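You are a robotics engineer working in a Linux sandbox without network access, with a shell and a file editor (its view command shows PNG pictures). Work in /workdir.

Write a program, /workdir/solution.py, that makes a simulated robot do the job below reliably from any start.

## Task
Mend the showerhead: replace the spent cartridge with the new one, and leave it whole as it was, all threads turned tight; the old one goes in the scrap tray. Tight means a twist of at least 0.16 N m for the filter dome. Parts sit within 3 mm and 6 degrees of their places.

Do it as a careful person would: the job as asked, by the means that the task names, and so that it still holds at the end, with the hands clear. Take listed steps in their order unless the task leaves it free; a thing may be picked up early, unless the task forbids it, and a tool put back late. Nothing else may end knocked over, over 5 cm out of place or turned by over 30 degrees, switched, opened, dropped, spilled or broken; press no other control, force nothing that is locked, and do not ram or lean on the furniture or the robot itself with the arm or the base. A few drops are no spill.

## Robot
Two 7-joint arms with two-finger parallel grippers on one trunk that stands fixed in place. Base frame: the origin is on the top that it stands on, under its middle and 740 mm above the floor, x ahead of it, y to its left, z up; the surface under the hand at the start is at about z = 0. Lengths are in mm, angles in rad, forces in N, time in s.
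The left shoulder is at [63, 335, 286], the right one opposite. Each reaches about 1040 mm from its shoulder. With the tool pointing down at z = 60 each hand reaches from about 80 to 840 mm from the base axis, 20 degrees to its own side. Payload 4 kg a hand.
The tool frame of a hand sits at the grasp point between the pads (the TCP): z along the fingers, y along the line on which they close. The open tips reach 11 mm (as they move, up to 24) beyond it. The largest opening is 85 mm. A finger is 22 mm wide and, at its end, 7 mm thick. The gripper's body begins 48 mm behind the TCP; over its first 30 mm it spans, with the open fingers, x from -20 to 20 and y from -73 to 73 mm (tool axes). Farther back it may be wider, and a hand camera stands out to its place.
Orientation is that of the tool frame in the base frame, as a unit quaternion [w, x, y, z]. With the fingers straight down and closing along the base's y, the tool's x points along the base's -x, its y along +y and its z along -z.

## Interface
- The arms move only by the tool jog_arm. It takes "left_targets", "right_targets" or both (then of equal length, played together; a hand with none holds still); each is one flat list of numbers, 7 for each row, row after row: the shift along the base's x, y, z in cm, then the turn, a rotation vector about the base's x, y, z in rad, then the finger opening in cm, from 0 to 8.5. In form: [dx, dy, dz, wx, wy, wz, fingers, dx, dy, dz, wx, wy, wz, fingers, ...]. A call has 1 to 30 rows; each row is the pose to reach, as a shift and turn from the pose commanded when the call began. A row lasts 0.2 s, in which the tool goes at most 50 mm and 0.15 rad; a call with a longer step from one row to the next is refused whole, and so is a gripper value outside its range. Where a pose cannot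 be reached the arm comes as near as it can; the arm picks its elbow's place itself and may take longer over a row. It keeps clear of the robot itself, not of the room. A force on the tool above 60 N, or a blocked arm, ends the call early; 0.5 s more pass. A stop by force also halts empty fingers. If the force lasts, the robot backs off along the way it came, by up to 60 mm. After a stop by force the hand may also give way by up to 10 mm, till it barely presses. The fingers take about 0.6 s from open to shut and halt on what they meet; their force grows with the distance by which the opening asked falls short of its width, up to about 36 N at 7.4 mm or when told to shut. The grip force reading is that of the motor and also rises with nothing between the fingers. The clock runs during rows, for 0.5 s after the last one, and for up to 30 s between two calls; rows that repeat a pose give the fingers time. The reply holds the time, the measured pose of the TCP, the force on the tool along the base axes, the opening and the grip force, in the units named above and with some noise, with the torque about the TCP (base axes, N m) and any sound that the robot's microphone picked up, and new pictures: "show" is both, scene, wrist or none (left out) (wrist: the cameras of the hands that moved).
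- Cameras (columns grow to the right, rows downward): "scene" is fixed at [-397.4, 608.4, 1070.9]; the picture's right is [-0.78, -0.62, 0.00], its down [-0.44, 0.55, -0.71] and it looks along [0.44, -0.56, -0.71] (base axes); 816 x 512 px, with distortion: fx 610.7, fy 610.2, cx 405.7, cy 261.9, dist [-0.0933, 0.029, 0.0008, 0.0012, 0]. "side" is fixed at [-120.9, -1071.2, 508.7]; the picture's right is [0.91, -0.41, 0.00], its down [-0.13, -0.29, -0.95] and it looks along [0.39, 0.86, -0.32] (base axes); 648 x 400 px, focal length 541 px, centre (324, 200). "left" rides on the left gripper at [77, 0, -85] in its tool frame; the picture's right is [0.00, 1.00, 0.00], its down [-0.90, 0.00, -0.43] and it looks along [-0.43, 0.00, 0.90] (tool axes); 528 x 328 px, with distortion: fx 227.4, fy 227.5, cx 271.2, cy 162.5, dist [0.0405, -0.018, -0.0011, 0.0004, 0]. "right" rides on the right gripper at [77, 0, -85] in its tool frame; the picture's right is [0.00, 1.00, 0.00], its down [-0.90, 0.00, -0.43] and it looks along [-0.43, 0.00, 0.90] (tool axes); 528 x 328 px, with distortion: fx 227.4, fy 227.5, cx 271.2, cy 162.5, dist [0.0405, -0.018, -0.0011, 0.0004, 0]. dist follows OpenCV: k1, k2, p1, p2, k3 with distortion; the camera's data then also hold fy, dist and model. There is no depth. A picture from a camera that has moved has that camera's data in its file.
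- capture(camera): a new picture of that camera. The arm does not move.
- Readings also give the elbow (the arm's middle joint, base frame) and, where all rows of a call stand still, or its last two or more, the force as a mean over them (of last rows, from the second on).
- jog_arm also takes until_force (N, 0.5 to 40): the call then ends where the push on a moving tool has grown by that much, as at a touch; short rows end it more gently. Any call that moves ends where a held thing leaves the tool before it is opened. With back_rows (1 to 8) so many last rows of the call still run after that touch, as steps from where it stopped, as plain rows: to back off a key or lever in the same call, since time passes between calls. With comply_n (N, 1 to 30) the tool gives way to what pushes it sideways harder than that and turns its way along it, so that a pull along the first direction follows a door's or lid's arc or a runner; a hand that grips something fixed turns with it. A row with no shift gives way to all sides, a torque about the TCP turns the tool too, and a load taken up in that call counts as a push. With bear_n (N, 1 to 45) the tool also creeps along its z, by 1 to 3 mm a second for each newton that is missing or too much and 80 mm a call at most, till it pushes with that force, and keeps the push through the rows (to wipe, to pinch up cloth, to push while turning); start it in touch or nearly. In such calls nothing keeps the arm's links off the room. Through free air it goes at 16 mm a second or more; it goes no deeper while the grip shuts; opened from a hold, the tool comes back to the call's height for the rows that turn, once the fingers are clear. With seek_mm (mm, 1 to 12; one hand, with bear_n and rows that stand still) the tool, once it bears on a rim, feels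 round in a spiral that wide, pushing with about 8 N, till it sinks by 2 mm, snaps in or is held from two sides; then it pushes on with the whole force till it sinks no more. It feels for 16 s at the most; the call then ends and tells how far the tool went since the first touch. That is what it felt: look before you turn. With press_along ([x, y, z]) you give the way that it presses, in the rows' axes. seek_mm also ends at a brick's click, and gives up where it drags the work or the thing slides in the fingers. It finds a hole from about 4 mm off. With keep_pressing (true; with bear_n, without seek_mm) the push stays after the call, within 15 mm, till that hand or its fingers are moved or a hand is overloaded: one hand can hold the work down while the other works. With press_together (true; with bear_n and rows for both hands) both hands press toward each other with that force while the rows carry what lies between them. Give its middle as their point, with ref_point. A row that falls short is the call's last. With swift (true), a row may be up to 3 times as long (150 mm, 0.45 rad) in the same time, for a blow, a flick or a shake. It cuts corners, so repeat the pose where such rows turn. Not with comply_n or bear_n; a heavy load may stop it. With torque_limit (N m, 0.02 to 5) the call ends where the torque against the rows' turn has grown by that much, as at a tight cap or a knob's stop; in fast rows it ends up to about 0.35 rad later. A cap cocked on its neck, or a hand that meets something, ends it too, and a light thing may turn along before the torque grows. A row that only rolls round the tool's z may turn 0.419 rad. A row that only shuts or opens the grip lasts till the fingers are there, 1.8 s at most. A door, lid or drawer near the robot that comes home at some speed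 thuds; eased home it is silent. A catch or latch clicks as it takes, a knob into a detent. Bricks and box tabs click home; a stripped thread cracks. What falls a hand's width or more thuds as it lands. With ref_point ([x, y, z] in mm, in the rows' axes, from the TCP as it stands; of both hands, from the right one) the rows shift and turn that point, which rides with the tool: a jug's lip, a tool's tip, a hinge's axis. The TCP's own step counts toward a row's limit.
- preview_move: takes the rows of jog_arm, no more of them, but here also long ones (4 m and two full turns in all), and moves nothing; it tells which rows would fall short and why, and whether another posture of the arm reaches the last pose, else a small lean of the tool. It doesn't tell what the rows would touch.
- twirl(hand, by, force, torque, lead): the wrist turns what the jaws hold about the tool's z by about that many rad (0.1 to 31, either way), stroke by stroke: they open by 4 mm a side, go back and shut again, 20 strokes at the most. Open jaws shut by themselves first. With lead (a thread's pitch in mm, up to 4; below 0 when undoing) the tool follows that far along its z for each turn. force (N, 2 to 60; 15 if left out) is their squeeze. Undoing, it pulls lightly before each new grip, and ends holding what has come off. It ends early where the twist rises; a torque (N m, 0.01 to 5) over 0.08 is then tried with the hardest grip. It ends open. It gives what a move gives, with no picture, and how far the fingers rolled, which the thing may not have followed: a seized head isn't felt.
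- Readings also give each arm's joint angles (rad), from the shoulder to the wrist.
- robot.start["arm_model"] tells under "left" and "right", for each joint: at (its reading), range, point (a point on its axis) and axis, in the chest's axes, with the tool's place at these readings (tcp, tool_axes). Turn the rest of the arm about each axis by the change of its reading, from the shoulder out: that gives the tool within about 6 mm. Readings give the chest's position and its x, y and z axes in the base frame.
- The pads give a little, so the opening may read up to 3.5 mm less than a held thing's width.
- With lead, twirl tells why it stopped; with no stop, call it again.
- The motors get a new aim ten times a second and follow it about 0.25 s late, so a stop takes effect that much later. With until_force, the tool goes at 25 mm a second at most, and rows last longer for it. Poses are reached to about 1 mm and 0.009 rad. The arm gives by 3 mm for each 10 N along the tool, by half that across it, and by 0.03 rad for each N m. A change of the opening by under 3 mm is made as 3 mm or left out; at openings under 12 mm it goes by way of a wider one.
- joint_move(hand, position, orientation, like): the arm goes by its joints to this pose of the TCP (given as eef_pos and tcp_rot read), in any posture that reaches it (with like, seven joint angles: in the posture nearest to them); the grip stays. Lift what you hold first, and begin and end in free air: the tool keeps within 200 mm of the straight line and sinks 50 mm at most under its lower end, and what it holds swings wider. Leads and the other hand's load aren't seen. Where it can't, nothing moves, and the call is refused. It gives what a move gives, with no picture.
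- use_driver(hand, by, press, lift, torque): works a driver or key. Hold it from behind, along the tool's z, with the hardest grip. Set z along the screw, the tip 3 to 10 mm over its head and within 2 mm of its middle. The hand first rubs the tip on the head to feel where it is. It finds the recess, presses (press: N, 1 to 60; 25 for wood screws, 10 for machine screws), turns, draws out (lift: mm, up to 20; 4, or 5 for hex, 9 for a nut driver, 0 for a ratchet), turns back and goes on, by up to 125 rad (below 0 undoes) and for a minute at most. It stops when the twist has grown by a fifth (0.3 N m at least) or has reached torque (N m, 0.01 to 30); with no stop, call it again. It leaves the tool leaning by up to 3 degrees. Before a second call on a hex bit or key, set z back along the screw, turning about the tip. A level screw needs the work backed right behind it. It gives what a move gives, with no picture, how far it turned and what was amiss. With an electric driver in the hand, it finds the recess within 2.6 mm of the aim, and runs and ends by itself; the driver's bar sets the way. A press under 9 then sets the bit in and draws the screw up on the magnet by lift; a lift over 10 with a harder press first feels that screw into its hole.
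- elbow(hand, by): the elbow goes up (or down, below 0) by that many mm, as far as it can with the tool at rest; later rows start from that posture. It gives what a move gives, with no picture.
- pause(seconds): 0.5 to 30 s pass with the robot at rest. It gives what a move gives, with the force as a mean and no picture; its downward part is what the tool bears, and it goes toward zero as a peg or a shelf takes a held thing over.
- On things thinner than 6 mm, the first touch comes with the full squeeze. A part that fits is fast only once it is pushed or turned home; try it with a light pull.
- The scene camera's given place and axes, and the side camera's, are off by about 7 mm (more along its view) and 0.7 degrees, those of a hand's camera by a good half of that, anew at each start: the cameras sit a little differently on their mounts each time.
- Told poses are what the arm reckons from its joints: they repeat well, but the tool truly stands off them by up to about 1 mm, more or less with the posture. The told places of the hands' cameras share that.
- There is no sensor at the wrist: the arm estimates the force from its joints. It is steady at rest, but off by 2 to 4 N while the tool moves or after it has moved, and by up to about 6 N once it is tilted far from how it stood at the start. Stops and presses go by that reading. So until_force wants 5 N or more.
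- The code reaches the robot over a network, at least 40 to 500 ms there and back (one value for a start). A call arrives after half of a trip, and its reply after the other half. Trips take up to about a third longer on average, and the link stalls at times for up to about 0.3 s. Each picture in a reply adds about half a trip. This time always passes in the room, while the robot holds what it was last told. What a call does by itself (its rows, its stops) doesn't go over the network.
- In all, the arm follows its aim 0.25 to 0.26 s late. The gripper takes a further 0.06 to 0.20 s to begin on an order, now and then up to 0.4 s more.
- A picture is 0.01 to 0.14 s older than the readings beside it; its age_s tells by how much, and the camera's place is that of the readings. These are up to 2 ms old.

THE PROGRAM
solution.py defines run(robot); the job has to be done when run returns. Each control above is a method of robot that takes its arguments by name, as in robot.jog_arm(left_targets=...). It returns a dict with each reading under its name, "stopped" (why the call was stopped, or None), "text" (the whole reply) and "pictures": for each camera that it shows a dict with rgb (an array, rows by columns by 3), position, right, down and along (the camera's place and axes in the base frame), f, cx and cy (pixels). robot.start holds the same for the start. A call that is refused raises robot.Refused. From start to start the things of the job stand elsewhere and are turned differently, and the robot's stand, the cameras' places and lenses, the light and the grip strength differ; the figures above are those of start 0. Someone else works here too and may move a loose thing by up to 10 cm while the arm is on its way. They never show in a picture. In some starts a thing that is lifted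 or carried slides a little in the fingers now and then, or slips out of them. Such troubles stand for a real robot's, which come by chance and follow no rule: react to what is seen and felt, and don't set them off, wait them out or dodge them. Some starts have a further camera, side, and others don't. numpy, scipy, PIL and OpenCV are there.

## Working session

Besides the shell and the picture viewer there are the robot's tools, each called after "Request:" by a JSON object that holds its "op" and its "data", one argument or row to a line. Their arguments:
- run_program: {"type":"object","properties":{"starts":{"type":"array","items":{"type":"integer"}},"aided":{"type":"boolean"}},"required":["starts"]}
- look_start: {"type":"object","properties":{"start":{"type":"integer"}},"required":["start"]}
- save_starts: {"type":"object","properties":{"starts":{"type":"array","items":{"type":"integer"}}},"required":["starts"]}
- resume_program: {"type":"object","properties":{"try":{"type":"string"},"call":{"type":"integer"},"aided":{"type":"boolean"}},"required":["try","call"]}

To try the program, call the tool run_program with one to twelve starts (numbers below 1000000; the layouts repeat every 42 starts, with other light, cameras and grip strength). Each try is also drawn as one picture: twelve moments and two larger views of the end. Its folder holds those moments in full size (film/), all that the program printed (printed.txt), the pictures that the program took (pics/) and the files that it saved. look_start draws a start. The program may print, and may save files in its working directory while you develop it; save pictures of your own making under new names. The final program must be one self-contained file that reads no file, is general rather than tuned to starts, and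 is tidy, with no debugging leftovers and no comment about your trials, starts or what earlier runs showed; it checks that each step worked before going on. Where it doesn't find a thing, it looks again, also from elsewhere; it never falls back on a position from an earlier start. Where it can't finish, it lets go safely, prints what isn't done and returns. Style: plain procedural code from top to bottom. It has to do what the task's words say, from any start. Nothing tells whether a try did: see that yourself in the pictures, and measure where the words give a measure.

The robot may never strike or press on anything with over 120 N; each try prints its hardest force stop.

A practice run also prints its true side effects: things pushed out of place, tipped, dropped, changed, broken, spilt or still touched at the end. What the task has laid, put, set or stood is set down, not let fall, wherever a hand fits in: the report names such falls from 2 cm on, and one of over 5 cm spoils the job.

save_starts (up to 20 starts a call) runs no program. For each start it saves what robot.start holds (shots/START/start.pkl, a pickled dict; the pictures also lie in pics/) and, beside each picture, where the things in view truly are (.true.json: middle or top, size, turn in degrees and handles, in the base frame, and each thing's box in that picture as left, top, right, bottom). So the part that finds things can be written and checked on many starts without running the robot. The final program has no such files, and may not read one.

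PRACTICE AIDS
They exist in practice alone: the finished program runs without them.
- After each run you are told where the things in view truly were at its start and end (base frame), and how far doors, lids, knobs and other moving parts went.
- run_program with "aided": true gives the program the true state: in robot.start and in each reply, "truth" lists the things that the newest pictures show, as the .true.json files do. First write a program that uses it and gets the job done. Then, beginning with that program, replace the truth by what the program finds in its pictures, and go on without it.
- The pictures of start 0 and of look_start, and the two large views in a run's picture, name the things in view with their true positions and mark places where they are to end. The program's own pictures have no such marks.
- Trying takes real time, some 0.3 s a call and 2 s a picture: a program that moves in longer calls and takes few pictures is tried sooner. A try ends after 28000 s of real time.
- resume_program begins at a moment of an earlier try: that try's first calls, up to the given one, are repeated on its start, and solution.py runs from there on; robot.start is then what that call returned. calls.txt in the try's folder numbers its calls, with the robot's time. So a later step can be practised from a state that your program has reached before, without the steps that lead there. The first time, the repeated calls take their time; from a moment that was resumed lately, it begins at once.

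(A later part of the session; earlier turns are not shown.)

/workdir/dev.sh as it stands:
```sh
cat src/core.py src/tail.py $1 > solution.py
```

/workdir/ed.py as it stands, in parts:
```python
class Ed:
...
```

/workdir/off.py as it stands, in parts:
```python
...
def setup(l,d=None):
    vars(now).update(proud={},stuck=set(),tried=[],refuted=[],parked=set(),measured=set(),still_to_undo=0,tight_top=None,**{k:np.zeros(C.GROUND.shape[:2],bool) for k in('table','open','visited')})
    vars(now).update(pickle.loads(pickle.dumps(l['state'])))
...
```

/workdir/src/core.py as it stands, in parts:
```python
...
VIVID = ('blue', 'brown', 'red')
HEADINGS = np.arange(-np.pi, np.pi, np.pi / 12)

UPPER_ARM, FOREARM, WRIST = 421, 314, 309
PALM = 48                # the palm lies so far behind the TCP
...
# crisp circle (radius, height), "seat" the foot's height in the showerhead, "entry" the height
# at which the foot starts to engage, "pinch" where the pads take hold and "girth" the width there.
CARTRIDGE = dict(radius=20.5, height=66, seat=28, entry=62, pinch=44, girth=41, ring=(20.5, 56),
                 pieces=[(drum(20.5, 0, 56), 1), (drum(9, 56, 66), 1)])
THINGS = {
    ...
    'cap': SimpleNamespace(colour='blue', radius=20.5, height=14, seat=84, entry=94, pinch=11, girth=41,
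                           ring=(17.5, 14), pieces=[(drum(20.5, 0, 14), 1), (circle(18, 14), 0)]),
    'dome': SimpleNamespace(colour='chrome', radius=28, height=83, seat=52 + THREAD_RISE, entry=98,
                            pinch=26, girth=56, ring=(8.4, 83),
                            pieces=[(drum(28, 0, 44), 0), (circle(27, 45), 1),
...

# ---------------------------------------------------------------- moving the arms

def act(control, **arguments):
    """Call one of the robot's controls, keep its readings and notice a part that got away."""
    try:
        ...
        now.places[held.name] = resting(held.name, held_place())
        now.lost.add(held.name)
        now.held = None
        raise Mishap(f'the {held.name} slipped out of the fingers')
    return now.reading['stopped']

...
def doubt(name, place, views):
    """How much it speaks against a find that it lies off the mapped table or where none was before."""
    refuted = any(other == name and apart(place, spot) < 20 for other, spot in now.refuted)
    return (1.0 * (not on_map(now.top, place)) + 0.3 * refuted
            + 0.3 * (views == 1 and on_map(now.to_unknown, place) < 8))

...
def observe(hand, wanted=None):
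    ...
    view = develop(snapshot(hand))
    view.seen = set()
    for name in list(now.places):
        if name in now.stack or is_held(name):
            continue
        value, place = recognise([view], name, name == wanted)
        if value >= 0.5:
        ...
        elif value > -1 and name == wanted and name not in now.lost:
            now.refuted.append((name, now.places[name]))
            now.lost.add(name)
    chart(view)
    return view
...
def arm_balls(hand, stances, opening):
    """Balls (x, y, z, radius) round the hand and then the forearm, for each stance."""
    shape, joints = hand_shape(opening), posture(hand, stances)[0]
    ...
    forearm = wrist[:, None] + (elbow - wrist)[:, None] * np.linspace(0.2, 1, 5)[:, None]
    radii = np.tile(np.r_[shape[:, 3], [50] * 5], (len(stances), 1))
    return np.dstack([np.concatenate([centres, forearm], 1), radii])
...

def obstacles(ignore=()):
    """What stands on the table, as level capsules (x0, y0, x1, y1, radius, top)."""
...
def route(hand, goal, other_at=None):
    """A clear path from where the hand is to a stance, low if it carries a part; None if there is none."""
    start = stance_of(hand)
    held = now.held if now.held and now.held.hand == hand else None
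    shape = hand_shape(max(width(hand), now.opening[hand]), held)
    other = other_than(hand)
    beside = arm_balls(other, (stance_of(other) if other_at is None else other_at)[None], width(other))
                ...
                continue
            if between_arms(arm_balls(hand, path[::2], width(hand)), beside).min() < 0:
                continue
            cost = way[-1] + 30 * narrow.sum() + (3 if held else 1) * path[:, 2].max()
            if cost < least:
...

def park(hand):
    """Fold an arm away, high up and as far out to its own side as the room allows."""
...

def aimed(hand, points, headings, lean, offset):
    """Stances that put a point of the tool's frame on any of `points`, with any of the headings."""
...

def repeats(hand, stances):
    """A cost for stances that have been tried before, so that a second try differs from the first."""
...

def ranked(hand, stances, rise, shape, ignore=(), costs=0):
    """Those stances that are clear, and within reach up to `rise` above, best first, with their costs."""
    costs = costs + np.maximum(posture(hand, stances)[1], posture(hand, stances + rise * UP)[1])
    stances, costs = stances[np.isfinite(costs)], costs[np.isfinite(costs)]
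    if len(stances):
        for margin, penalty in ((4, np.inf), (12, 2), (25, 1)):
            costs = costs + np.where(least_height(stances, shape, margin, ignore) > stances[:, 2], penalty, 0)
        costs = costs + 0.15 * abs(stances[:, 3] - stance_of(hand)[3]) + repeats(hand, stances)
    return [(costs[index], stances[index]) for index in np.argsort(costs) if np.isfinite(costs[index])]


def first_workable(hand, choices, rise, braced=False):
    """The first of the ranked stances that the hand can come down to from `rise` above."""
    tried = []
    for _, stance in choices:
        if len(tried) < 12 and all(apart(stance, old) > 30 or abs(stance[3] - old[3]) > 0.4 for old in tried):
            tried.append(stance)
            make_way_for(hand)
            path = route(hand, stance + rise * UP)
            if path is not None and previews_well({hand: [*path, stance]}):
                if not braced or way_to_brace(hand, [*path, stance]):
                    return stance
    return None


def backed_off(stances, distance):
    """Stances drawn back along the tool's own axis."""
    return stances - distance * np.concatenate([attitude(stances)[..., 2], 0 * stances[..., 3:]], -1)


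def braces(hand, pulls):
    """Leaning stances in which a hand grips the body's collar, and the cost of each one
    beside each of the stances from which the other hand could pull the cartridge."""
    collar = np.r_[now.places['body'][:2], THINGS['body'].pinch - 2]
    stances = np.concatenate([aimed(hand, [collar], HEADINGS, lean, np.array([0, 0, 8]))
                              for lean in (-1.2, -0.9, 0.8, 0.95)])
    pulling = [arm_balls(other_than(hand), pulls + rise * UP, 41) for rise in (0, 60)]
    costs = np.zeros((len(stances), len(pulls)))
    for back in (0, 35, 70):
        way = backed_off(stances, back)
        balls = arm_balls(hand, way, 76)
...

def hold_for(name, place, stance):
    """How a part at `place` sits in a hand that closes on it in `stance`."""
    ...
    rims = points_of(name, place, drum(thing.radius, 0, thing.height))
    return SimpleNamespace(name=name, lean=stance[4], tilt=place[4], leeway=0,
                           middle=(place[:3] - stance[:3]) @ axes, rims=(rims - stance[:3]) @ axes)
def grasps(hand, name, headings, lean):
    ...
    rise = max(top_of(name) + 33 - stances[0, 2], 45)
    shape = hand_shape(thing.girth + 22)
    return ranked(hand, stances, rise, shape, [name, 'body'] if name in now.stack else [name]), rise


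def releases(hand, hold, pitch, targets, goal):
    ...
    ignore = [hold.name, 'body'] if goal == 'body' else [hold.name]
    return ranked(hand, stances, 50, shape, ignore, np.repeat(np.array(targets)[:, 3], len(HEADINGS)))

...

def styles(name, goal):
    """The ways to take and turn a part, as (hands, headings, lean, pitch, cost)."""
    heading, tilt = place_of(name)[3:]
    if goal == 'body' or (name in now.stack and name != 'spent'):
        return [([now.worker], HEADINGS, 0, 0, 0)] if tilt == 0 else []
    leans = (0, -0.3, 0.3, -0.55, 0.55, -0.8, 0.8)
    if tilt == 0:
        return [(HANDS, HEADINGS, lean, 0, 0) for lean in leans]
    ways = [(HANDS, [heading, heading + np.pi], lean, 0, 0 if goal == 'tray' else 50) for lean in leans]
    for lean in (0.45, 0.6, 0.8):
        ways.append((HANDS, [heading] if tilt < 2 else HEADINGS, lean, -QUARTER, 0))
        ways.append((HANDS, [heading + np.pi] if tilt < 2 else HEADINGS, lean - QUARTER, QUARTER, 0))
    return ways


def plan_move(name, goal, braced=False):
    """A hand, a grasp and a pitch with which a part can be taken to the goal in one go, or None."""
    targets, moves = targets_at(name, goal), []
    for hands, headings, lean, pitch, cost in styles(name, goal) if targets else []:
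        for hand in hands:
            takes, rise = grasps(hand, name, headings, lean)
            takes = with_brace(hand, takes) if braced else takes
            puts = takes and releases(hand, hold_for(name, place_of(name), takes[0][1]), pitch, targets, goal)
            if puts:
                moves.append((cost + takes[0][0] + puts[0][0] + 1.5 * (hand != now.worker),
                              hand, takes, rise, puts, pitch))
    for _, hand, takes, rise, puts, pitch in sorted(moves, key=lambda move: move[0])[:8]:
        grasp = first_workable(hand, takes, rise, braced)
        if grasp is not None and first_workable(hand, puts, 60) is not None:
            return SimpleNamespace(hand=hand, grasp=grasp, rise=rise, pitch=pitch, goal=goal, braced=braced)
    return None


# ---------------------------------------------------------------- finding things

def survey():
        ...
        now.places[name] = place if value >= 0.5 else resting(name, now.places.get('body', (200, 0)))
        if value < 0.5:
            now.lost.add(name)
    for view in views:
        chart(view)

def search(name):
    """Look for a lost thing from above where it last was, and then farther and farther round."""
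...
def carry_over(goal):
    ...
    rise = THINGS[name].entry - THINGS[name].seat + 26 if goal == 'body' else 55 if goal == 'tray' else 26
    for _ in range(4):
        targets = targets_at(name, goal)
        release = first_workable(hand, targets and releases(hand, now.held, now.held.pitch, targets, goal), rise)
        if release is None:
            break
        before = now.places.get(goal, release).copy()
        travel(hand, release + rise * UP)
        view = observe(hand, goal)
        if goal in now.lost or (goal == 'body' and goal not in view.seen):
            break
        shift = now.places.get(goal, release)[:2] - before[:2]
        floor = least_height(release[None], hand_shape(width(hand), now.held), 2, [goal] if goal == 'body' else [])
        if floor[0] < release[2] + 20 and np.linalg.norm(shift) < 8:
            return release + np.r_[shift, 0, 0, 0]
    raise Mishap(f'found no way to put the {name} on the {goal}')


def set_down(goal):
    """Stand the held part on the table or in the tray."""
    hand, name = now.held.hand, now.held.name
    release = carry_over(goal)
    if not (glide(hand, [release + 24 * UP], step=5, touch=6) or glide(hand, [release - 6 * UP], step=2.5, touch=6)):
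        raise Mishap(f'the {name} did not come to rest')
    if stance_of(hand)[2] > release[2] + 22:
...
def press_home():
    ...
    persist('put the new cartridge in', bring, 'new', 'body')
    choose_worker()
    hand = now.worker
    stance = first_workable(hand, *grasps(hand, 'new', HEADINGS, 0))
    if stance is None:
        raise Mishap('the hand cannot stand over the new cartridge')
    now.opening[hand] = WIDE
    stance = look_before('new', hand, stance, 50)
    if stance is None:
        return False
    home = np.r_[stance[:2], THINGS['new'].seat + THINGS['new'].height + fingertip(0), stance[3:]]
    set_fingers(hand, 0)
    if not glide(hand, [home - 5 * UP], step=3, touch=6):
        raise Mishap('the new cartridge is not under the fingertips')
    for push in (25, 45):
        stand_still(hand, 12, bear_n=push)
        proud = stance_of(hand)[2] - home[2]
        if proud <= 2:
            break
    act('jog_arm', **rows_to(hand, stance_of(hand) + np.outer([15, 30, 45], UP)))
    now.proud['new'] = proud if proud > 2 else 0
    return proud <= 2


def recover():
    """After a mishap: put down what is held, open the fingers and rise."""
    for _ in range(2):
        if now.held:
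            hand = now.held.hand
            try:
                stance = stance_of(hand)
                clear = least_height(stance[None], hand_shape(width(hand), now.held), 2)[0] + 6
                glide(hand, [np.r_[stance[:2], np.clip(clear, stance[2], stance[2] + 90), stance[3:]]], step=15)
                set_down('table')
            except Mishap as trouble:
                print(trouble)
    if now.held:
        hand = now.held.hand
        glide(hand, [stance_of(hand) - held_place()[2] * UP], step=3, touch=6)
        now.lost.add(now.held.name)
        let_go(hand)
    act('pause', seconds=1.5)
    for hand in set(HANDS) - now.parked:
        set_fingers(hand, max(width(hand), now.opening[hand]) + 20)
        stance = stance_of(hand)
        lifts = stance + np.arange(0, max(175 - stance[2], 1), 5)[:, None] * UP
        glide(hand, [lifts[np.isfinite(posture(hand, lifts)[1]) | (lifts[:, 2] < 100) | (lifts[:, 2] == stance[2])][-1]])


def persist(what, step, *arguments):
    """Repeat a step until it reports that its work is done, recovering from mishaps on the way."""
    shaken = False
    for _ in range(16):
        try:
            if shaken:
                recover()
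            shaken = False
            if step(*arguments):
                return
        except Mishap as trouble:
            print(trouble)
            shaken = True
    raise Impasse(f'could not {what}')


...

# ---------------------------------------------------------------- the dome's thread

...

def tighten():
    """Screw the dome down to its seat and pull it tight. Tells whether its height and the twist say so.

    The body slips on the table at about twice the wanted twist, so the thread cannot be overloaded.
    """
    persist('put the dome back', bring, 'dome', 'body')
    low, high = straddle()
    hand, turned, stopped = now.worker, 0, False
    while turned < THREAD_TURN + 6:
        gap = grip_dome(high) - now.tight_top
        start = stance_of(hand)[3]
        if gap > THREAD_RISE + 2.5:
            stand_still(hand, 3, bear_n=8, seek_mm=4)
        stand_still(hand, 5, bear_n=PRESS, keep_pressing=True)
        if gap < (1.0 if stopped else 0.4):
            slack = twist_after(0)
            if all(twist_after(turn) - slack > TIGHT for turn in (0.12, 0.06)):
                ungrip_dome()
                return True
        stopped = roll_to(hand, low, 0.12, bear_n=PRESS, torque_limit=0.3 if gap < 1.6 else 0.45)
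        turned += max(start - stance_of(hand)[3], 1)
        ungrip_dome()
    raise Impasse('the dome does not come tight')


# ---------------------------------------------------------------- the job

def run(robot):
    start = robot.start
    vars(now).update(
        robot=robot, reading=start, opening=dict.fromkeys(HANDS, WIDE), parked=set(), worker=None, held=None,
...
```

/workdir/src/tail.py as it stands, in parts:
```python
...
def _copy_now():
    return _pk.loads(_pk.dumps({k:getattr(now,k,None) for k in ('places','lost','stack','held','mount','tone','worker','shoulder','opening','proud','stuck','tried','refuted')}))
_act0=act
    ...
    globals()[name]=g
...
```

```bash
cd /workdir && cat > p1.py <<'E'
from ed import Ed
rep=Ed()
rep('''HEADINGS = np.arange(-np.pi, np.pi, np.pi / 12)
''','''HEADINGS = np.arange(-np.pi, np.pi, np.pi / 12)
WHOLE = ['new', 'cap', 'dome']  # the parts of the mended showerhead, from below
''')
rep('''# at which the foot starts to engage, "pinch" where the pads take hold and "girth" the width there.
CARTRIDGE = dict(radius=20.5, height=66, seat=28, entry=62, pinch=44, girth=41, ring=(20.5, 56),
''','''# at which the foot starts to engage, "pinch" where the pads take hold, "girth" the width there
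# and "slide" how far the part can slide down before it leaves the pads.
CARTRIDGE = dict(radius=20.5, height=66, seat=28, entry=62, pinch=44, girth=41, slide=22, ring=(20.5, 56),
''')
rep('''                           ring=(17.5, 14), pieces''','''                           slide=14, ring=(17.5, 14), pieces''')
rep('''pinch=26, girth=56, ring=(8.4, 83),''','''pinch=26, girth=56, slide=30, ring=(8.4, 83),''')
rep('''

# ---------------------------------------------------------------- moving the arms
''','''

def unstack(name):
    """Stop counting a part as sitting in the showerhead."""
    now.places[name] = seated(name)
    now.stack.remove(name)
    now.proud.pop(name, 0)
    now.secured.discard(name)
    now.askew.discard(name)


def lose(name):
    """Note that a thing is not where it was thought to be."""
    if name in now.stack:
        unstack(name)
    now.lost.add(name)


def count_askew(name):
    """Take a part to lie on the showerhead in some unknown way."""
    if name not in now.stack:
        now.stack.append(name)
    now.lost.discard(name)
    now.askew.add(name)
    now.proud[name] = (THINGS[name].entry - THINGS[name].seat) / 3


# ---------------------------------------------------------------- moving the arms
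''')
rep('''        now.lost.add(held.name)
        now.held = None
''','''        now.held = None
        lose(held.name)
''')
rep('''    view.seen = set()
    for name in list(now.places):
        if name in now.stack or is_held(name):
            continue
''','''    view.seen = {'body'} if now.holder else set()
    for name in list(now.places):
        if name in now.stack or is_held(name) or name in view.seen or (now.holder and name != wanted):
            continue
''')
rep('''            now.refuted.append((name, now.places[name]))
            now.lost.add(name)
''','''            now.refuted.append((name, now.places[name]))
            lose(name)
''')
rep('''    """How much it speaks against a find that it lies off the mapped table or where none was before."""
    refuted = any(other == name and apart(place, spot) < 20 for other, spot in now.refuted)
    return (1.0 * (not on_map(now.top, place)) + 0.3 * refuted
''','''    """How much it speaks against a find that it lies where it cannot, or where none was before."""
    refuted = any(other == name and apart(place, spot) < 20 for other, spot in now.refuted)
    in_body = name != 'body' and 'body' in standing_about() and apart(place, now.places['body']) < 48
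    return (1.0 * (in_body or not on_map(now.top, place)) + 0.3 * refuted
''')
rep('''    radii = np.tile(np.r_[shape[:, 3], [50] * 5], (len(stances), 1))''','''    radii = np.tile(np.r_[shape[:, 3], np.linspace(55, 80, 5)], (len(stances), 1))''')
rep('''    """Balls (x, y, z, radius) round the hand and then the forearm, for each stance."""''',
'''    """Balls (x, y, z, radius) round the hand and the forearm, which may swing, for each stance."""''')
rep('''def obstacles(ignore=()):''','''def crowding(hand, stances, others):
    """The cost of a hand's rising from each of its stances, beside each stance of the other hand."""
    beside = arm_balls(other_than(hand), others, THINGS['body'].girth)
    gap = np.min([between_arms(arm_balls(hand, stances + rise * UP, 63), beside) for rise in (0, 35, 70)], axis=0)
    own, other = (np.arctan2(*(each[:, :3] - WRIST * attitude(each)[:, :, 2]).T[[1, 0]]) for each in (stances, others))
    crossed = side(hand) * (own[:, None] - other) < 0
    return np.where(gap < 5, np.inf, 3 * ramp(-gap, -30, -5) + 4 * crossed)


def obstacles(ignore=()):''')
rep('''            if between_arms(arm_balls(hand, path[::2], width(hand)), beside).min() < 0:
                continue
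''','''            gap = between_arms(arm_balls(hand, path[::2], width(hand)), beside)[:, 0]
            if gap.min() < min(0, gap[0] - 5):
                continue
''')
rep.between('def park(hand):','def aimed(','''def rise_to(hand, height):
    """Go straight up toward a height, as far as the arm reaches."""
    stance = stance_of(hand)
    for z in np.arange(height, stance[2] + 5, -15):
        above = np.r_[stance[:2], z, stance[3:]]
        if previews_well({hand: [above]}):
            glide(hand, [above])
            return


def park(hand):
    """Fold an arm away, high up and as far out to its own side as the room allows. Tells whether it could."""
    for angle in side(hand) * np.radians(np.arange(100, -61, -20)):
        stance = np.r_[now.shoulder[hand][:2] + 290 * np.array([np.cos(angle), np.sin(angle)]), HIGH, angle, 0]
        if hand not in now.parked and least_height(stance[None], hand_shape(WIDE), 30)[0] < HIGH:
            path = route(hand, stance)
            if path is not None and previews_well({hand: path}):
                glide(hand, path, step=45)
                if abs(now.reading[hand + '_joint angles'][2]) > 0.6:
                    straighten(hand, stance)
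                now.parked.add(hand)
    return hand in now.parked


def make_way_for(hand):
    other = other_than(hand)
    if not (other == now.holder or park(other) or (park(hand) and park(other))):
        raise Mishap(f'there is no room to park the {other} arm')
    now.parked.discard(hand)


''')
rep.between('def repeats(hand','def hold_for(','''def ranked(hand, stances, rise, shape, ignore=(), costs=0):
    """Those stances that are clear, and within reach up to `rise` above, best first, with their costs.

    Stances that have been tried before cost more, so that a second try differs from the first.
    """
    costs = costs + np.maximum(posture(hand, stances)[1], posture(hand, stances + rise * UP)[1])
    stances, costs = stances[np.isfinite(costs)], costs[np.isfinite(costs)]
    if len(stances):
        for margin, penalty in ((4, np.inf), (12, 2), (25, 1)):
            costs = costs + np.where(least_height(stances, shape, margin, ignore) > stances[:, 2], penalty, 0)
        costs += 0.15 * abs(stances[:, 3] - stance_of(hand)[3])
        costs += sum(3 * (abs(stances - old) < [8, 8, 8, 0.4, 0.1]).all(1) for owner, old in now.tried if owner == hand)
        if now.holder:
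            costs += crowding(hand, stances, stance_of(now.holder)[None])[:, 0]
    return [(costs[index], stances[index]) for index in np.argsort(costs) if np.isfinite(costs[index])]


def first_workable(hand, choices, rise):
    """The first of the ranked stances that the hand can come down to from `rise` above."""
    tried = []
    for _, stance in choices:
        if len(tried) < 12 and all(apart(stance, old) > 30 or abs(stance[3] - old[3]) > 0.4 for old in tried):
            tried.append(stance)
            make_way_for(hand)
            path = route(hand, stance + rise * UP)
            if path is not None and previews_well({hand: [*path, stance]}):
                return stance
    return None


def span_for(name):
    """The opening with which the fingers come down round a thing."""
    return WIDE if name in now.askew else THINGS[name].girth + 22


def hover_for(name, goal):
    """How far above its place at the goal a carried part clears everything there."""
    thing = THINGS[name]
    walls = {'body': thing.entry - thing.seat, 'tray': THINGS['tray'].height - TRAY_FLOOR, 'table': 0}
    return walls[goal] + thing.slide + 8


''')
rep('''lean=stance[4], tilt=place[4], leeway=0,''','''lean=stance[4], tilt=place[4], leeway=thing.slide,''')
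rep('''    shape = hand_shape(thing.girth + 22)
    return ranked(hand, stances, rise, shape, [name, 'body'] if name in now.stack else [name]), rise
''','''    shape = hand_shape(span_for(name))
    return ranked(hand, stances, rise, shape, [name, 'body'] if name in now.stack else [name]), rise


def braces(name):
    """Ways for one hand to hold the body by its collar while the other pulls a part off it, the best first."""
    options = []
    bearings = [np.arctan2(*now.places[thing][[1, 0]]) for thing in ('tray', 'body')]
    for hand in HANDS:
        pulls = [take for lean in LEANS[:5] for take in grasps(other_than(hand), name, HEADINGS, lean)[0]]
        blocks_tray = side(hand) * (bearings[0] - bearings[1]) > 0
        for lean in (0.85, 0.95, -0.9, -1.2) if pulls else ():
            holds, rise = grasps(hand, 'body', HEADINGS, lean)
            if holds:
                costs = crowding(other_than(hand), *(np.array([stance for _, stance in each]) for each in (pulls, holds)))
                costs += [[cost + 1.5 * blocks_tray] for cost, _ in pulls]
                options += [SimpleNamespace(cost=cost + column.min(), hand=hand, stance=stance, rise=rise,
                                            pull=pulls[column.argmin()][1])
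                            for (cost, stance), column in zip(holds, costs.T) if np.isfinite(column.min())]
    return sorted(options, key=lambda option: option.cost)
''')
rep('''WHOLE = [''','''LEANS = (0, -0.3, 0.3, -0.55, 0.55, -0.8, 0.8)
WHOLE = [''')
rep('''    return ranked(hand, stances, 50, shape, ignore, np.repeat(np.array(targets)[:, 3], len(HEADINGS)))''',
'''    costs = np.repeat(np.array(targets)[:, 3], len(HEADINGS))
    return ranked(hand, stances, hover_for(hold.name, goal), shape, ignore, costs)''')
rep.between('def styles(name','# ---------------------------------------------------------------- finding','''def styles(name, goal):
    """The ways to take and turn a part, as (hands, headings, lean, pitch, cost)."""
    heading, tilt = place_of(name)[3:]
    hands = [hand for hand in HANDS if hand != now.holder]
    if goal == 'body' or (name in now.stack and not now.holder):
        return [([now.worker], HEADINGS, 0, 0, 0)] if tilt == 0 else []
    if tilt == 0:
        return [(hands, HEADINGS, lean, 0, 0) for lean in LEANS]
    ways = [(hands, [heading, heading + np.pi], lean, 0, 0 if goal == 'tray' else 50) for lean in LEANS]
    for lean in (0.45, 0.6, 0.8):
        ways.append((hands, [heading] if tilt < 2 else HEADINGS, lean, -QUARTER, 0))
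        ways.append((hands, [heading + np.pi] if tilt < 2 else HEADINGS, lean - QUARTER, QUARTER, 0))
    return ways


def plan_move(name, goal):
    """A hand, a grasp and a pitch with which a part can be taken to the goal in one go, or None."""
    targets, moves = targets_at(name, goal), []
    for hands, headings, lean, pitch, cost in styles(name, goal) if targets else []:
        for hand in hands:
            takes, rise = grasps(hand, name, headings, lean)
            puts = takes and releases(hand, hold_for(name, place_of(name), takes[0][1]), pitch, targets, goal)
            if puts:
                moves.append((cost + takes[0][0] + puts[0][0] + 1.5 * (hand != now.worker),
                              hand, takes, rise, puts, pitch))
    for _, hand, takes, rise, puts, pitch in sorted(moves, key=lambda move: move[0])[:8]:
        grasp = first_workable(hand, takes, rise)
        if grasp is not None and first_workable(hand, puts, hover_for(name, goal)) is not None:
            return SimpleNamespace(hand=hand, grasp=grasp, rise=rise, pitch=pitch, goal=goal)
    return None


''')
rep('''        start = stance_of(hand)
        now.visited |= apart(GROUND, start) < 50
        glide(hand, [np.r_[start[:2], max(start[2], HIGH), start[3:]]])
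''','''        now.visited |= apart(GROUND, stance_of(hand)) < 50
        rise_to(hand, HIGH)
''')
rep('''        if value < 0.5:
            now.lost.add(name)
''','''        if value < 0.5:
            lose(name)
''')
rep.between('def search(name):','# ---------------------------------------------------------------- the dome','''def look_at(spot, distance, wanted, turn_round=False):
    """Bring a hand to this distance from a spot on the table and observe; None if neither hand gets there."""
    for hand in sorted(HANDS, key=lambda hand: hand in now.parked):
        stances = np.concatenate([aimed(hand, [(*spot[:2], 0)], HEADINGS, lean, np.array([0, 0, distance]))
                                  for lean in (0, -0.4, 0.4, -0.7)])
        alike = 4 * turn_round * (np.cos(stances[:, 3] - stance_of(hand)[3]) > 0)
        stance = first_workable(hand, ranked(hand, stances, 0, hand_shape(WIDE), costs=alike), 0)
        if stance is not None:
            now.opening[hand] = WIDE
            now.tried.append((hand, stance))
            travel(hand, stance)
            return observe(hand, wanted)
    return None


def shows_seated(view, name):
    """Whether a view shows a part sitting squarely in the showerhead. Notes how far a cartridge stands proud."""
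    thing, body = THINGS[name], now.places['body']
    radii, z = {'dome': ([4], 83), 'cap': ([18.5, 19.3, 20], 14)}.get(name, ([14], 56))
    colour = view.darkness > 0.6 if name == 'dome' else view.colour[thing.colour]
    fits = []
    for proud in range(0, 33, 4) if name in ('new', 'spent') else [0]:
        place = resting(name, body, thing.seat + proud)
        exact = pinpoint(view, name, place)
        if exact is not None and apart(exact, place) < 4.5:
            top = points_of(name, exact, np.array([circle(radius, z) for radius in radii]))
            snug = abs(ring_misses(view.camera, name, exact, ring_edge(view, name, exact, 2))) < 0.7
            if (sample(colour, project(view.camera, top)).max(0).mean() > 0.4
                    and (name in now.stack or snug.mean() > 0.75)):
                fits.append((snug.sum() - 4 * apart(exact, place), proud))
    if fits:
        now.proud[name] = max(fits)[1] if max(fits)[1] > 4 else 0
    return bool(fits)


def may_sit(name):
    """Whether the showerhead is ready to take this part."""
    return now.stack == {'spent': [], 'new': [], 'cap': now.stack[:1], 'dome': now.stack[:2]}.get(name)


def spotted(name, spots, distance):
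    """Look for a lost thing from above these spots. Tells whether it was seen, on the table or in its seat."""
    for index, spot in enumerate(spots[on_map(now.to_wall, spots) > 0]):
        view = look_at(spot, distance, name, turn_round=index > 0)
        if view and name in now.lost and may_sit(name) and 'body' in view.seen and shows_seated(view, name):
            now.stack.append(name)
            now.lost.remove(name)
        if name not in now.lost:
            return True
    return False


def search(name):
    """Look for a lost thing from above where it last was, and then farther and farther round.

    A part that was over the showerhead and shows nowhere near it is next felt for on top of it.
    """
    last = now.places[name][:3] * [1, 1, 0]
    if spotted(name, np.array([last, last]), 210) or spotted(name, last + circle(180, 0, 4), 260):
        return
    if may_sit(name) and apart(last, now.places['body']) < 80 and now.felt_for.count(name) < 3:
        now.felt_for.append(name)
        count_askew(name)
    elif not spotted(name, last + circle(400, 0, 8), 260):
        raise Impasse(f'the {name} is nowhere to be seen')


def inspect():
    """Look down on the showerhead, to make sure of its place and of the loose part on top of it."""
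    view = look_at(now.places['body'], 210, 'body')
    if view is None or 'body' not in view.seen:
        lose('body')
        return
    now.in_doubt = False
    if now.stack and not now.askew and now.still_to_undo <= 0 and not shows_seated(view, now.stack[-1]):
        lose(now.stack[-1])


# ---------------------------------------------------------------- taking and putting

def close_on(hand, name):
    set_fingers(hand, THINGS[name].girth - 9)
    excess = width(hand) - THINGS[name].girth
    if excess < -4 or (excess > 4 and name not in now.askew):
        if name in now.askew:
            lose(name)
        raise Mishap(f'the fingers did not close on the {name}')


def come_down(hand, stance):
    """Lower the open hand round a part, in two stages so that the second mends the first."""
    for stage in (stance + 12 * UP, stance):
        if glide(hand, [stage], step=5, touch=10):
            if now.askew:
                return
            raise Mishap('the hand met something on its way down')


def look_before(name, hand, stance, rise):
    """Hover over a planned stance and look. Returns the stance corrected, or None if it is to be planned anew."""
    anchor = 'body' if name in now.stack else name
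    planned = place_of(name).copy()
    travel(hand, stance + rise * UP)
    view = observe(hand, anchor)
    if anchor not in view.seen:
        lose(anchor)
        return None
    if name in now.stack and name not in now.askew and not shows_seated(view, name):
        lose(name)
        return None
    change = place_of(name) - planned
    if np.linalg.norm(change[:3]) > 8 or change[4] or abs(wrapped(change[3])) * planned[4] > 0.25:
        return None
    return stance + np.r_[change[:3], 0, 0]


def close_round(name, hand, grasp, rise):
    """Look, come down and close on a thing. Returns its place, or None if the grasp is to be planned anew."""
    anchor = 'body' if name in now.stack else name
    now.opening[hand] = span_for(name)
    grasp = look_before(name, hand, grasp, rise)
    if grasp is None:
        return None
    place = place_of(name).copy()
    now.tried.append((hand, grasp))
    come_down(hand, grasp)
    if anchor not in observe(hand).seen or apart(place_of(name), place) > 7:
        raise Mishap(f'the {name} is no longer between the fingers')
    close_on(hand, name)
    return place


def take(name, move):
    """Carry out a planned grasp. Tells whether the part is in the hand; if not, it is to be planned anew."""
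    hand = move.hand
    place = close_round(name, hand, move.grasp, move.rise)
    if place is None:
        return False
    start = stance_of(hand)
    now.held = hold_for(name, place, start)
    now.held.hand, now.held.pitch = hand, move.pitch
    now.held.rims[:, 1] -= now.held.middle[1]
    now.held.middle[1] = 0
    if name not in now.stack:
        glide(hand, [start + hover_for(name, 'table') * UP], step=12)
        return True
    clear = start + (hover_for(name, 'body') - now.proud.get(name, 0)) * UP
    unstack(name)
    if not now.holder:
        lift_off(start)
    glide(hand, [clear], step=4 if now.holder else 20)
    return True


def lift_off(start):
    """Begin to lift the gripped part off the showerhead, making sure that the body stays down."""
    hand, name, body = now.held.hand, now.held.name, now.places['body']
    for rise in (12, 20):
        glide(hand, [start + rise * UP], step=6)
        exact = pinpoint(develop(snapshot(hand)), 'body', body)
        if exact is None or apart(exact, body) > 3.5:
            glide(hand, [start - 2 * UP], step=2, touch=6)
            now.held = None
            now.stack.append(name)
            now.stuck.add(name)
            raise Mishap(f'the body came up with the {name}')
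    now.places['body'] = exact


def hold_body(name):
    """Grip the body's collar with one hand, so that the other can pull a part off. Tells whether there was a way."""
    for brace in braces(name)[:30]:
        hand, puller = brace.hand, other_than(brace.hand)
        make_way_for(hand)
        lead, follow = route(hand, brace.stance + brace.rise * UP), route(puller, brace.pull + 70 * UP, brace.stance)
        if lead is None or follow is None:
            continue
        if previews_well({hand: [*lead, brace.stance], puller: [*follow, brace.pull]}):
            now.tried.append((hand, brace.stance))
            now.opening[hand] = span_for('body')
            glide(hand, lead)
            come_down(hand, brace.stance)
            close_on(hand, 'body')
            now.holder = hand
            return True
    return False


def release_body():
    if now.holder:
        hand = now.holder
        set_fingers(hand, span_for('body'))
        now.holder = None
        make_way_for(hand)
        rise_to(hand, 170)


def let_go():
    """Open the fingers and rise clear of the part."""
    hand, name, middle = now.held.hand, now.held.name, held_place()
    stance, tilt = stance_of(hand), abs(now.held.tilt - abs(now.held.pitch))
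    axis = attitude(stance) @ (now.held.rims[24:] - now.held.rims[:24]).mean(0)
    now.places[name] = resting(name, middle, TRAY_FLOOR * in_tray(middle), np.arctan2(axis[1], axis[0]) * (tilt > 0), tilt)
    now.held = None
    set_fingers(hand, width(hand) + 16)
    glide(hand, [np.r_[stance[:2], max(top_of(name) + 33, stance[2] + 45), stance[3:]]], step=20)
    set_fingers(hand, WIDE)


def carry_over(goal):
    """Carry the held part over its goal, looking again on arrival; returns the stance that puts it there."""
    hand, name = now.held.hand, now.held.name
    rise = hover_for(name, goal)
    for _ in range(4):
        targets = targets_at(name, goal)
        release = first_workable(hand, targets and releases(hand, now.held, now.held.pitch, targets, goal), rise)
        if release is None:
            break
        before = now.places.get(goal, release).copy()
        travel(hand, release + rise * UP)
        view = observe(hand, goal)
        if goal in now.lost or (goal == 'body' and goal not in view.seen):
            break
        shift = now.places.get(goal, release)[:2] - before[:2]
        floor = least_height(release[None], hand_shape(width(hand), now.held), 2, [goal] if goal == 'body' else [])
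        if floor[0] < release[2] + now.held.leeway + 2 and np.linalg.norm(shift) < 8:
            now.tried.append((hand, release))
            return release + np.r_[shift, 0, 0, 0]
    raise Mishap(f'found no way to put the {name} on the {goal}')


def set_down(goal):
    """Stand the held part on the table or in the tray."""
    hand, name = now.held.hand, now.held.name
    release = carry_over(goal)
    if not glide(hand, [release - 30 * UP], step=3, touch=6):
        raise Mishap(f'the {name} did not come to rest')
    if stance_of(hand)[2] > release[2] + now.held.leeway + 2:
        raise Mishap(f'the {name} came down on something')
    let_go()
    if name not in observe(hand, name).seen:
        lose(name)


def insert():
    """Lower the held part into its seat in the showerhead, feeling for the way in if it catches."""
    hand, name = now.held.hand, now.held.name
    release, depth = carry_over('body'), THINGS[name].entry - THINGS[name].seat

    def short():
        return stance_of(hand)[2] - release[2]

    for above in (depth + 12, depth + 4):
        if glide(hand, [release + above * UP], step=4, touch=6):
            break
    exact = pinpoint(develop(snapshot(hand)), 'body', now.places['body'])
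    if exact is None or apart(exact, now.places['body']) > 2.5:
        raise Mishap('the body is no longer under the hand')
    if not glide(hand, [release - 7 * UP], step=3, touch=6):
        raise Mishap(f'the {name} finds no seat')
    if name == 'new':
        stand_still(hand, 12, bear_n=14)
    if short() > (3 if name == 'cap' else depth - 8):
        stand_still(hand, 3, bear_n=14 if name == 'new' else 8, seek_mm=5)
    if short() > depth - 3:
        raise Mishap(f'the {name} does not go into its seat')
    now.stack.append(name)
    let_go()
    view = observe(hand, 'body')
    if 'body' not in view.seen or not shows_seated(view, name):
        raise Mishap(f'the {name} is not seen to sit in its seat')


def awkwardness():
    """How hard it is for the hands to do what is left to do on the showerhead where it stands."""
    cost = min(turning_room(hand)[2] for hand in HANDS)
    if np.isfinite(cost) and now.stack == ['spent']:
        cost += min([brace.cost for brace in braces('spent')], default=np.inf)
    return cost + 10 * sum(apart(now.places['body'], spot) < 35 for spot in now.cramped)


def shift_body():
    """Slide the showerhead a little way along the table, to where the hands have more room."""
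    home, options = now.places['body'].copy(), []
    now.cramped.append(home.copy())
    for shift in np.concatenate([circle(distance, 0, 12) for distance in (45, 90, 150)]):
        line = home[:3] + np.outer(np.linspace(0, 1, 12), shift)
        room = np.minimum(gaps(line, obstacles(['body'])).min(1), on_map(now.to_edge, line)) - THINGS['body'].radius
        if room[1:].min() >= min(room[0], 10) and room[-1] > 15:
            now.places['body'] = home + np.r_[shift, 0, 0]
            options.append((awkwardness() + np.linalg.norm(shift) / 40 + 3 * ramp(-room[-1], -80, -15), shift))
    now.places['body'] = home
    for _, shift in sorted((option for option in options if np.isfinite(option[0])), key=lambda option: option[0]):
        slide = np.outer(np.linspace(0, 1, 8), np.r_[shift, 0, 0])
        for lean, hand in [(lean, hand) for lean in (0, -0.4, 0.4, -0.8, 0.8) for hand in HANDS]:
            takes, rise = grasps(hand, 'body', HEADINGS, lean)
            takes = [(cost, stance) for cost, stance in takes
                     if np.isfinite(posture(hand, np.r_[stance + slide, stance + slide + rise * UP])[1]).all()
                     and (least_height(stance + slide, hand_shape(span_for('body')), 4, ['body']) <= stance[2]).all()]
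            grasp = first_workable(hand, takes, rise)
            if grasp is not None:
                if close_round('body', hand, grasp, rise) is not None:
                    glide(hand, [stance_of(hand) + slide[-1]], step=8)
                    now.places['body'] = now.places['body'] + slide[-1]
                    set_fingers(hand, span_for('body'))
                    glide(hand, [stance_of(hand) + rise * UP], step=20)
                return
    raise Impasse('the hands have no room to work on the showerhead')


def press_home():
    """Push the new cartridge down with the shut fingertips, until its height shows it seated."""
    choose_worker()
    hand = now.worker
    stance = first_workable(hand, *grasps(hand, 'new', HEADINGS, 0))
    if stance is None:
        shift_body()
        return
    now.opening[hand] = WIDE
    stance = look_before('new', hand, stance, 50)
    if stance is None:
        return
    home = np.r_[stance[:2], THINGS['new'].seat + THINGS['new'].height + fingertip(0), stance[3:]]
    set_fingers(hand, 0)
    if not glide(hand, [home - 5 * UP], step=3, touch=6):
        raise Mishap('the new cartridge is not under the fingertips')
    for push in (25, 45, 45):
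        stand_still(hand, 12, bear_n=push)
        if abs(stance_of(hand)[2] - home[2]) <= 2:
            now.secured.add('new')
            now.proud.pop('new', 0)
            act('jog_arm', **rows_to(hand, stance_of(hand) + np.outer([15, 30, 45], UP)))
            return
    count_askew('new')
    raise Mishap('the new cartridge does not go home')


def bring(name, goal):
    """Make one move of a part toward its goal: 'table', 'tray' or 'body'."""
    if name == 'dome' and name in now.stack and (now.still_to_undo > 0 or name in now.stuck):
        unscrew()
    choose_worker()
    fast = name in now.stack and name not in now.askew and (name == 'spent' or name in now.stuck)
    move = None
    if not fast or hold_body(name):
        move = plan_move(name, goal) or (plan_move(name, 'table') if goal != 'table' else None)
    if move and take(name, move):
        if move.goal == 'body':
            insert()
        else:
            set_down(move.goal)
    release_body()
    if move is None and (name in now.stack or apart(now.places[name], now.places['body']) < 150):
        shift_body()
    elif move is None:
        lose(name)
        raise Mishap(f'no hand can take the {name} where it is')


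''')
rep('''    for _ in range(4):
        if 'body' in now.lost:
            search('body')
        choose_worker()
        hand = now.worker
        make_way_for(hand)
        middle, half, _ = turning_room(hand)
        now.opening[hand] = 76
        travel(hand, middle + 80 * UP)
        if 'body' in observe(hand, 'body').seen and apart(now.places['body'], middle) < 8:
            middle[:2] = now.places['body'][:2]
            ends = []
            for sign in (-1, 1):
                for turn in np.arange(half, -half, -0.3):
                    end = middle + [0, 0, 0, sign * turn, 0]
                    if previews_well({hand: [end + 80 * UP, end]}):
                        ends.append(end[3])
                        break
            if len(ends) < 2 or ends[1] - ends[0] < 0.3:
                raise Mishap('there is no room to turn the dome')
            return ends
    raise Mishap('the body does not stay put')
''','''    choose_worker()
    hand = now.worker
    make_way_for(hand)
    middle, half, _ = turning_room(hand)
    now.opening[hand] = 76
    travel(hand, middle + 80 * UP)
    if 'body' not in observe(hand, 'body').seen or apart(now.places['body'], middle) > 8:
        raise Mishap('the body is not where it was')
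    middle[:2] = now.places['body'][:2]
    ends = []
    for sign in (-1, 1):
        for turn in np.arange(half, -half, -0.3):
            end = middle + [0, 0, 0, sign * turn, 0]
            if previews_well({hand: [end + 80 * UP, end]}):
                ends.append(end[3])
                break
    if len(ends) < 2 or ends[1] - ends[0] < 0.3:
        shift_body()
        raise Mishap('there was no room to turn the dome')
    return ends
''')
rep.between('def tighten():','# ---------------------------------------------------------------- the job','''def tighten():
    """Screw the dome down to its seat and pull it tight, as its height and the twist show.

    The body slips on the table at about twice the wanted twist, so the thread cannot be overloaded.
    """
    low, high = straddle()
    hand, turned, stopped = now.worker, 0, False
    while turned < THREAD_TURN + 6:
        gap = grip_dome(high) - now.tight_top
        start = stance_of(hand)[3]
        if gap > THREAD_RISE + 2.5:
            stand_still(hand, 3, bear_n=8, seek_mm=4)
        stand_still(hand, 5, bear_n=PRESS, keep_pressing=True)
        if gap < (1.0 if stopped else 0.4):
            slack = twist_after(0)
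            if all(twist_after(turn) - slack > TIGHT for turn in (0.12, 0.06)):
                now.secured.add('dome')
                ungrip_dome()
                return
        now.still_to_undo = min(now.still_to_undo + high - low, THREAD_TURN + 1.5)
        stopped = roll_to(hand, low, 0.12, bear_n=PRESS, torque_limit=0.3 if gap < 1.6 else 0.45)
        turned += max(start - stance_of(hand)[3], 1)
        ungrip_dome()
    if gap < 2.5:
        raise Impasse('the dome does not come tight')
    count_askew('dome')
    raise Mishap('the dome does not take its thread')


''')
i=rep.s.index('def run(robot):')
rep.s=rep.s[:i]+'''def recover():
    """After a mishap: put down what is held, open the fingers and rise."""
    for _ in range(2):
        if now.held:
            hand = now.held.hand
            try:
                clear = least_height(stance_of(hand)[None], hand_shape(width(hand), now.held), 2)[0] + 8
                rise_to(hand, min(clear, stance_of(hand)[2] + 90))
                set_down('table')
            except Mishap as trouble:
                print(trouble)
    if now.held:
        hand, name = now.held.hand, now.held.name
        glide(hand, [stance_of(hand) - held_place()[2] * UP], step=3, touch=6)
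        let_go()
        lose(name)
    act('pause', seconds=1.5)
    for hand in HANDS:
        if hand not in now.parked and hand != now.holder:
            set_fingers(hand, max(width(hand), now.opening[hand]) + 20)
            rise_to(hand, 200)
    release_body()


def steps_left():
    """What is still to be done, in order, as (words, function, arguments)."""
    unopened = 'spent' in now.stack
    steps = [(f'take the {name} off', bring, (name, 'table')) for name in reversed(now.stack)
             if name != 'spent' and (unopened or name in now.askew)]
    if unopened or 'spent' in now.lost or not in_tray(now.places['spent']):
        steps.append(('put the spent cartridge in the scrap tray', bring, ('spent', 'tray')))
    finish = {'new': ('press the new cartridge home', press_home, ()), 'dome': ('screw the dome tight', tighten, ())}
    for name in WHOLE:
        if unopened or name in now.askew or name not in now.stack:
            steps.append((f'put the {name} on the showerhead', bring, (name, 'body')))
        if name in finish and name not in now.secured:
            steps.append(finish[name])
    return steps


def work():
    """Do whatever the state of things calls for next, until a last look at the tray shows the job done."""
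    shaken = last_look = False
    for _ in range(120):
        try:
            if shaken:
                recover()
                shaken = False
            elif not now.places:
                survey()
            elif now.lost:
                search('body' if 'body' in now.lost else min(now.lost))
            elif now.in_doubt:
                inspect()
            elif steps_left():
                _, step, arguments = steps_left()[0]
                step(*arguments)
            elif not last_look:
                lose('spent')
                last_look = True
            else:
                return
        except Mishap as trouble:
            print(trouble)
            shaken = now.in_doubt = True
    raise Impasse('too many attempts have failed')


def run(robot):
    start = robot.start
    vars(now).update(
        robot=robot, reading=start, opening=dict.fromkeys(HANDS, WIDE), parked=set(),
        worker=None, holder=None, held=None, tone={}, mount={}, measured=set(),
        shoulder={hand: np.add(start['chest position'], start['arm_model'][hand]['point'][0]) * [1, 1, 0]
                  + [0, 0, start['chest position'][2]] for hand in HANDS},
        places={}, lost=set(), in_doubt=False, stack=['spent', 'cap', 'dome'],
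        proud={}, askew=set(), stuck=set(), secured=set(), still_to_undo=THREAD_TURN + 1.5, tight_top=None,
        tried=[], refuted=[], cramped=[], felt_for=[],
        **{layer: np.zeros(GROUND.shape[:2], bool)
           for layer in ('table', 'open', 'visited', 'top', 'to_unknown', 'to_wall', 'to_edge')})
    try:
        work()
        print('The showerhead is mended.')
    except Impasse as trouble:
        print(f'Stopped: {trouble}. Not done: ' + '; '.join(words for words, _, _ in steps_left()))
    try:
        recover()
        for hand in HANDS:
            park(hand)
    except Mishap as trouble:
        print(trouble)
'''
rep.save()
t=Ed('/workdir/src/tail.py')
t("'pull_against_brace',","'hold_body','release_body','inspect','count_askew','lose',")
t("'proud','stuck','tried','refuted')","'proud','stuck','tried','refuted','holder','askew','secured','still_to_undo','cramped')")
t.save()
o=Ed('/workdir/off.py')
o("vars(now).update(proud={},","vars(now).update(holder=None,askew=set(),secured=set(),cramped=[],proud={},")
o.save()
E
python3 p1.py && python3 -m pyflakes src/core.py; python3 -c "import sys; sys.path.insert(0,'src'); import core" ; awk 'length>120' src/core.py | wc -l; wc -l src/core.py
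cat > t8.py <<'E'
from off import *
import time
S=pickle.load(open('states.pkl','rb'))
for run,st in S.items():
    vars(now).update(st); vars(now).update(holder=None,askew=set(),secured=set(),cramped=[]); now.stack=['spent']; C.stance_of=lambda h:np.zeros(5); t=time.time()
    b=C.braces('spent')
    print(run[9:],now.places['body'][:2].round(),'tray',now.places['tray'][:2].round(),'n',len(b),*([f'{b[0].cost:.1f}',b[0].hand,b[0].stance[3:],b[0].pull[3:]] if b else []),'%.1fs'%(time.time()-t))
E
python3 t8.py
```

```text
3
1666 src/core.py
52 [204.  -0.] tray [261. 158.] n 10 9.9 right [-1.05  0.85] [-0.79 -0.3 ] 0.1s
42 [ 248. -139.] tray [ 79. 151.] n 5 8.8 right [-1.31  0.95] [-1.31 -0.3 ] 0.0s
43 [ 234. -345.] tray [ 217. -568.] n 18 7.4 right [-1.05  0.85] [-1.05 -0.3 ] 0.1s
44 [177.  32.] tray [ 126. -154.] n 38 7.1 left [0.52 0.85] [ 0.79 -0.3 ] 0.1s
45 [ 117. -132.] tray [ 263. -330.] n 25 7.8 left [-0.26  0.85] [2.88 0.3 ] 0.1s
46 [190. -28.] tray [172. 126.] n 6 11.8 right [1.05 0.85] [-2.36  0.55] 0.0s
47 [147. -48.] tray [ 76. 164.] n 0 0.0s
48 [ 246. -113.] tray [133. 142.] n 12 11.2 right [0.79 0.95] [-2.36  0.3 ] 0.1s
49 [328. 246.] tray [292. 474.] n 16 7.3 left [0.79 0.85] [ 0.79 -0.3 ] 0.0s
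50 [181. -28.] tray [253. 154.] n 6 11.8 right [1.05 0.85] [-2.36  0.55] 0.0s
51 [ 183. -238.] tray [ 209. -507.] n 7 8.0 right [-1.05  0.95] [-1.05 -0.3 ] 0.0s
54 [   0. -179.] tray [ 178. -153.] n 5 11.2 right [0.52 0.85] [-2.62  0.3 ] 0.0s
53 [132.  93.] tray [ 132. -108.] n 21 9.9 left [-0.52  0.85] [2.62 0.3 ] 0.1s
55 [224. 301.] tray [187. 565.] n 11 7.6 left [1.05 0.95] [ 1.05 -0.3 ] 0.0s
56 [296. 303.] tray [426. 534.] n 15 7.3 left [1.05 0.85] [ 1.05 -0.3 ] 0.0s
57 [231.  40.] tray [218. 228.] n 9 9.7 left [1.05 0.85] [ 1.05 -0.3 ] 0.0s
58 [222.  -8.] tray [252. 210.] n 12 10.5 right [-1.31  0.95] [-1.31 -0.3 ] 0.0s
59 [ 102. -148.] tray [232.  33.] n 14 9.3 right [2.88 0.85] [-0.26  0.3 ] 0.0s
60 [145. -49.] tray [108. 122.] n 4 11.8 right [0.79 0.85] [-2.36  0.3 ] 0.0s
61 [194. 332.] tray [195.  16.] n 12 7.3 left [1.31 0.85] [ 1.57 -0.3 ] 0.0s
62 [224. -43.] tray [110. 176.] n 3 13.6 left [1.31 0.85] [-1.57  0.3 ] 0.0s
63 [ 221. -244.] tray [212. 161.] n 16 6.0 right [-0.79  0.85] [-1.05 -0.3 ] 0.0s
64 [203. -57.] tray [155. 145.] n 6 7.8 right [-1.05  0.95] [-1.05 -0.3 ] 0.0s
65 [ 26. 174.] tray [185. 133.] n 7 10.1 left [-0.52  0.85] [2.62 0.3 ] 0.0s
python3.13: No module named pyflakes
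```

```bash
cd /workdir && sh dev.sh
```

```text
(no output)
```

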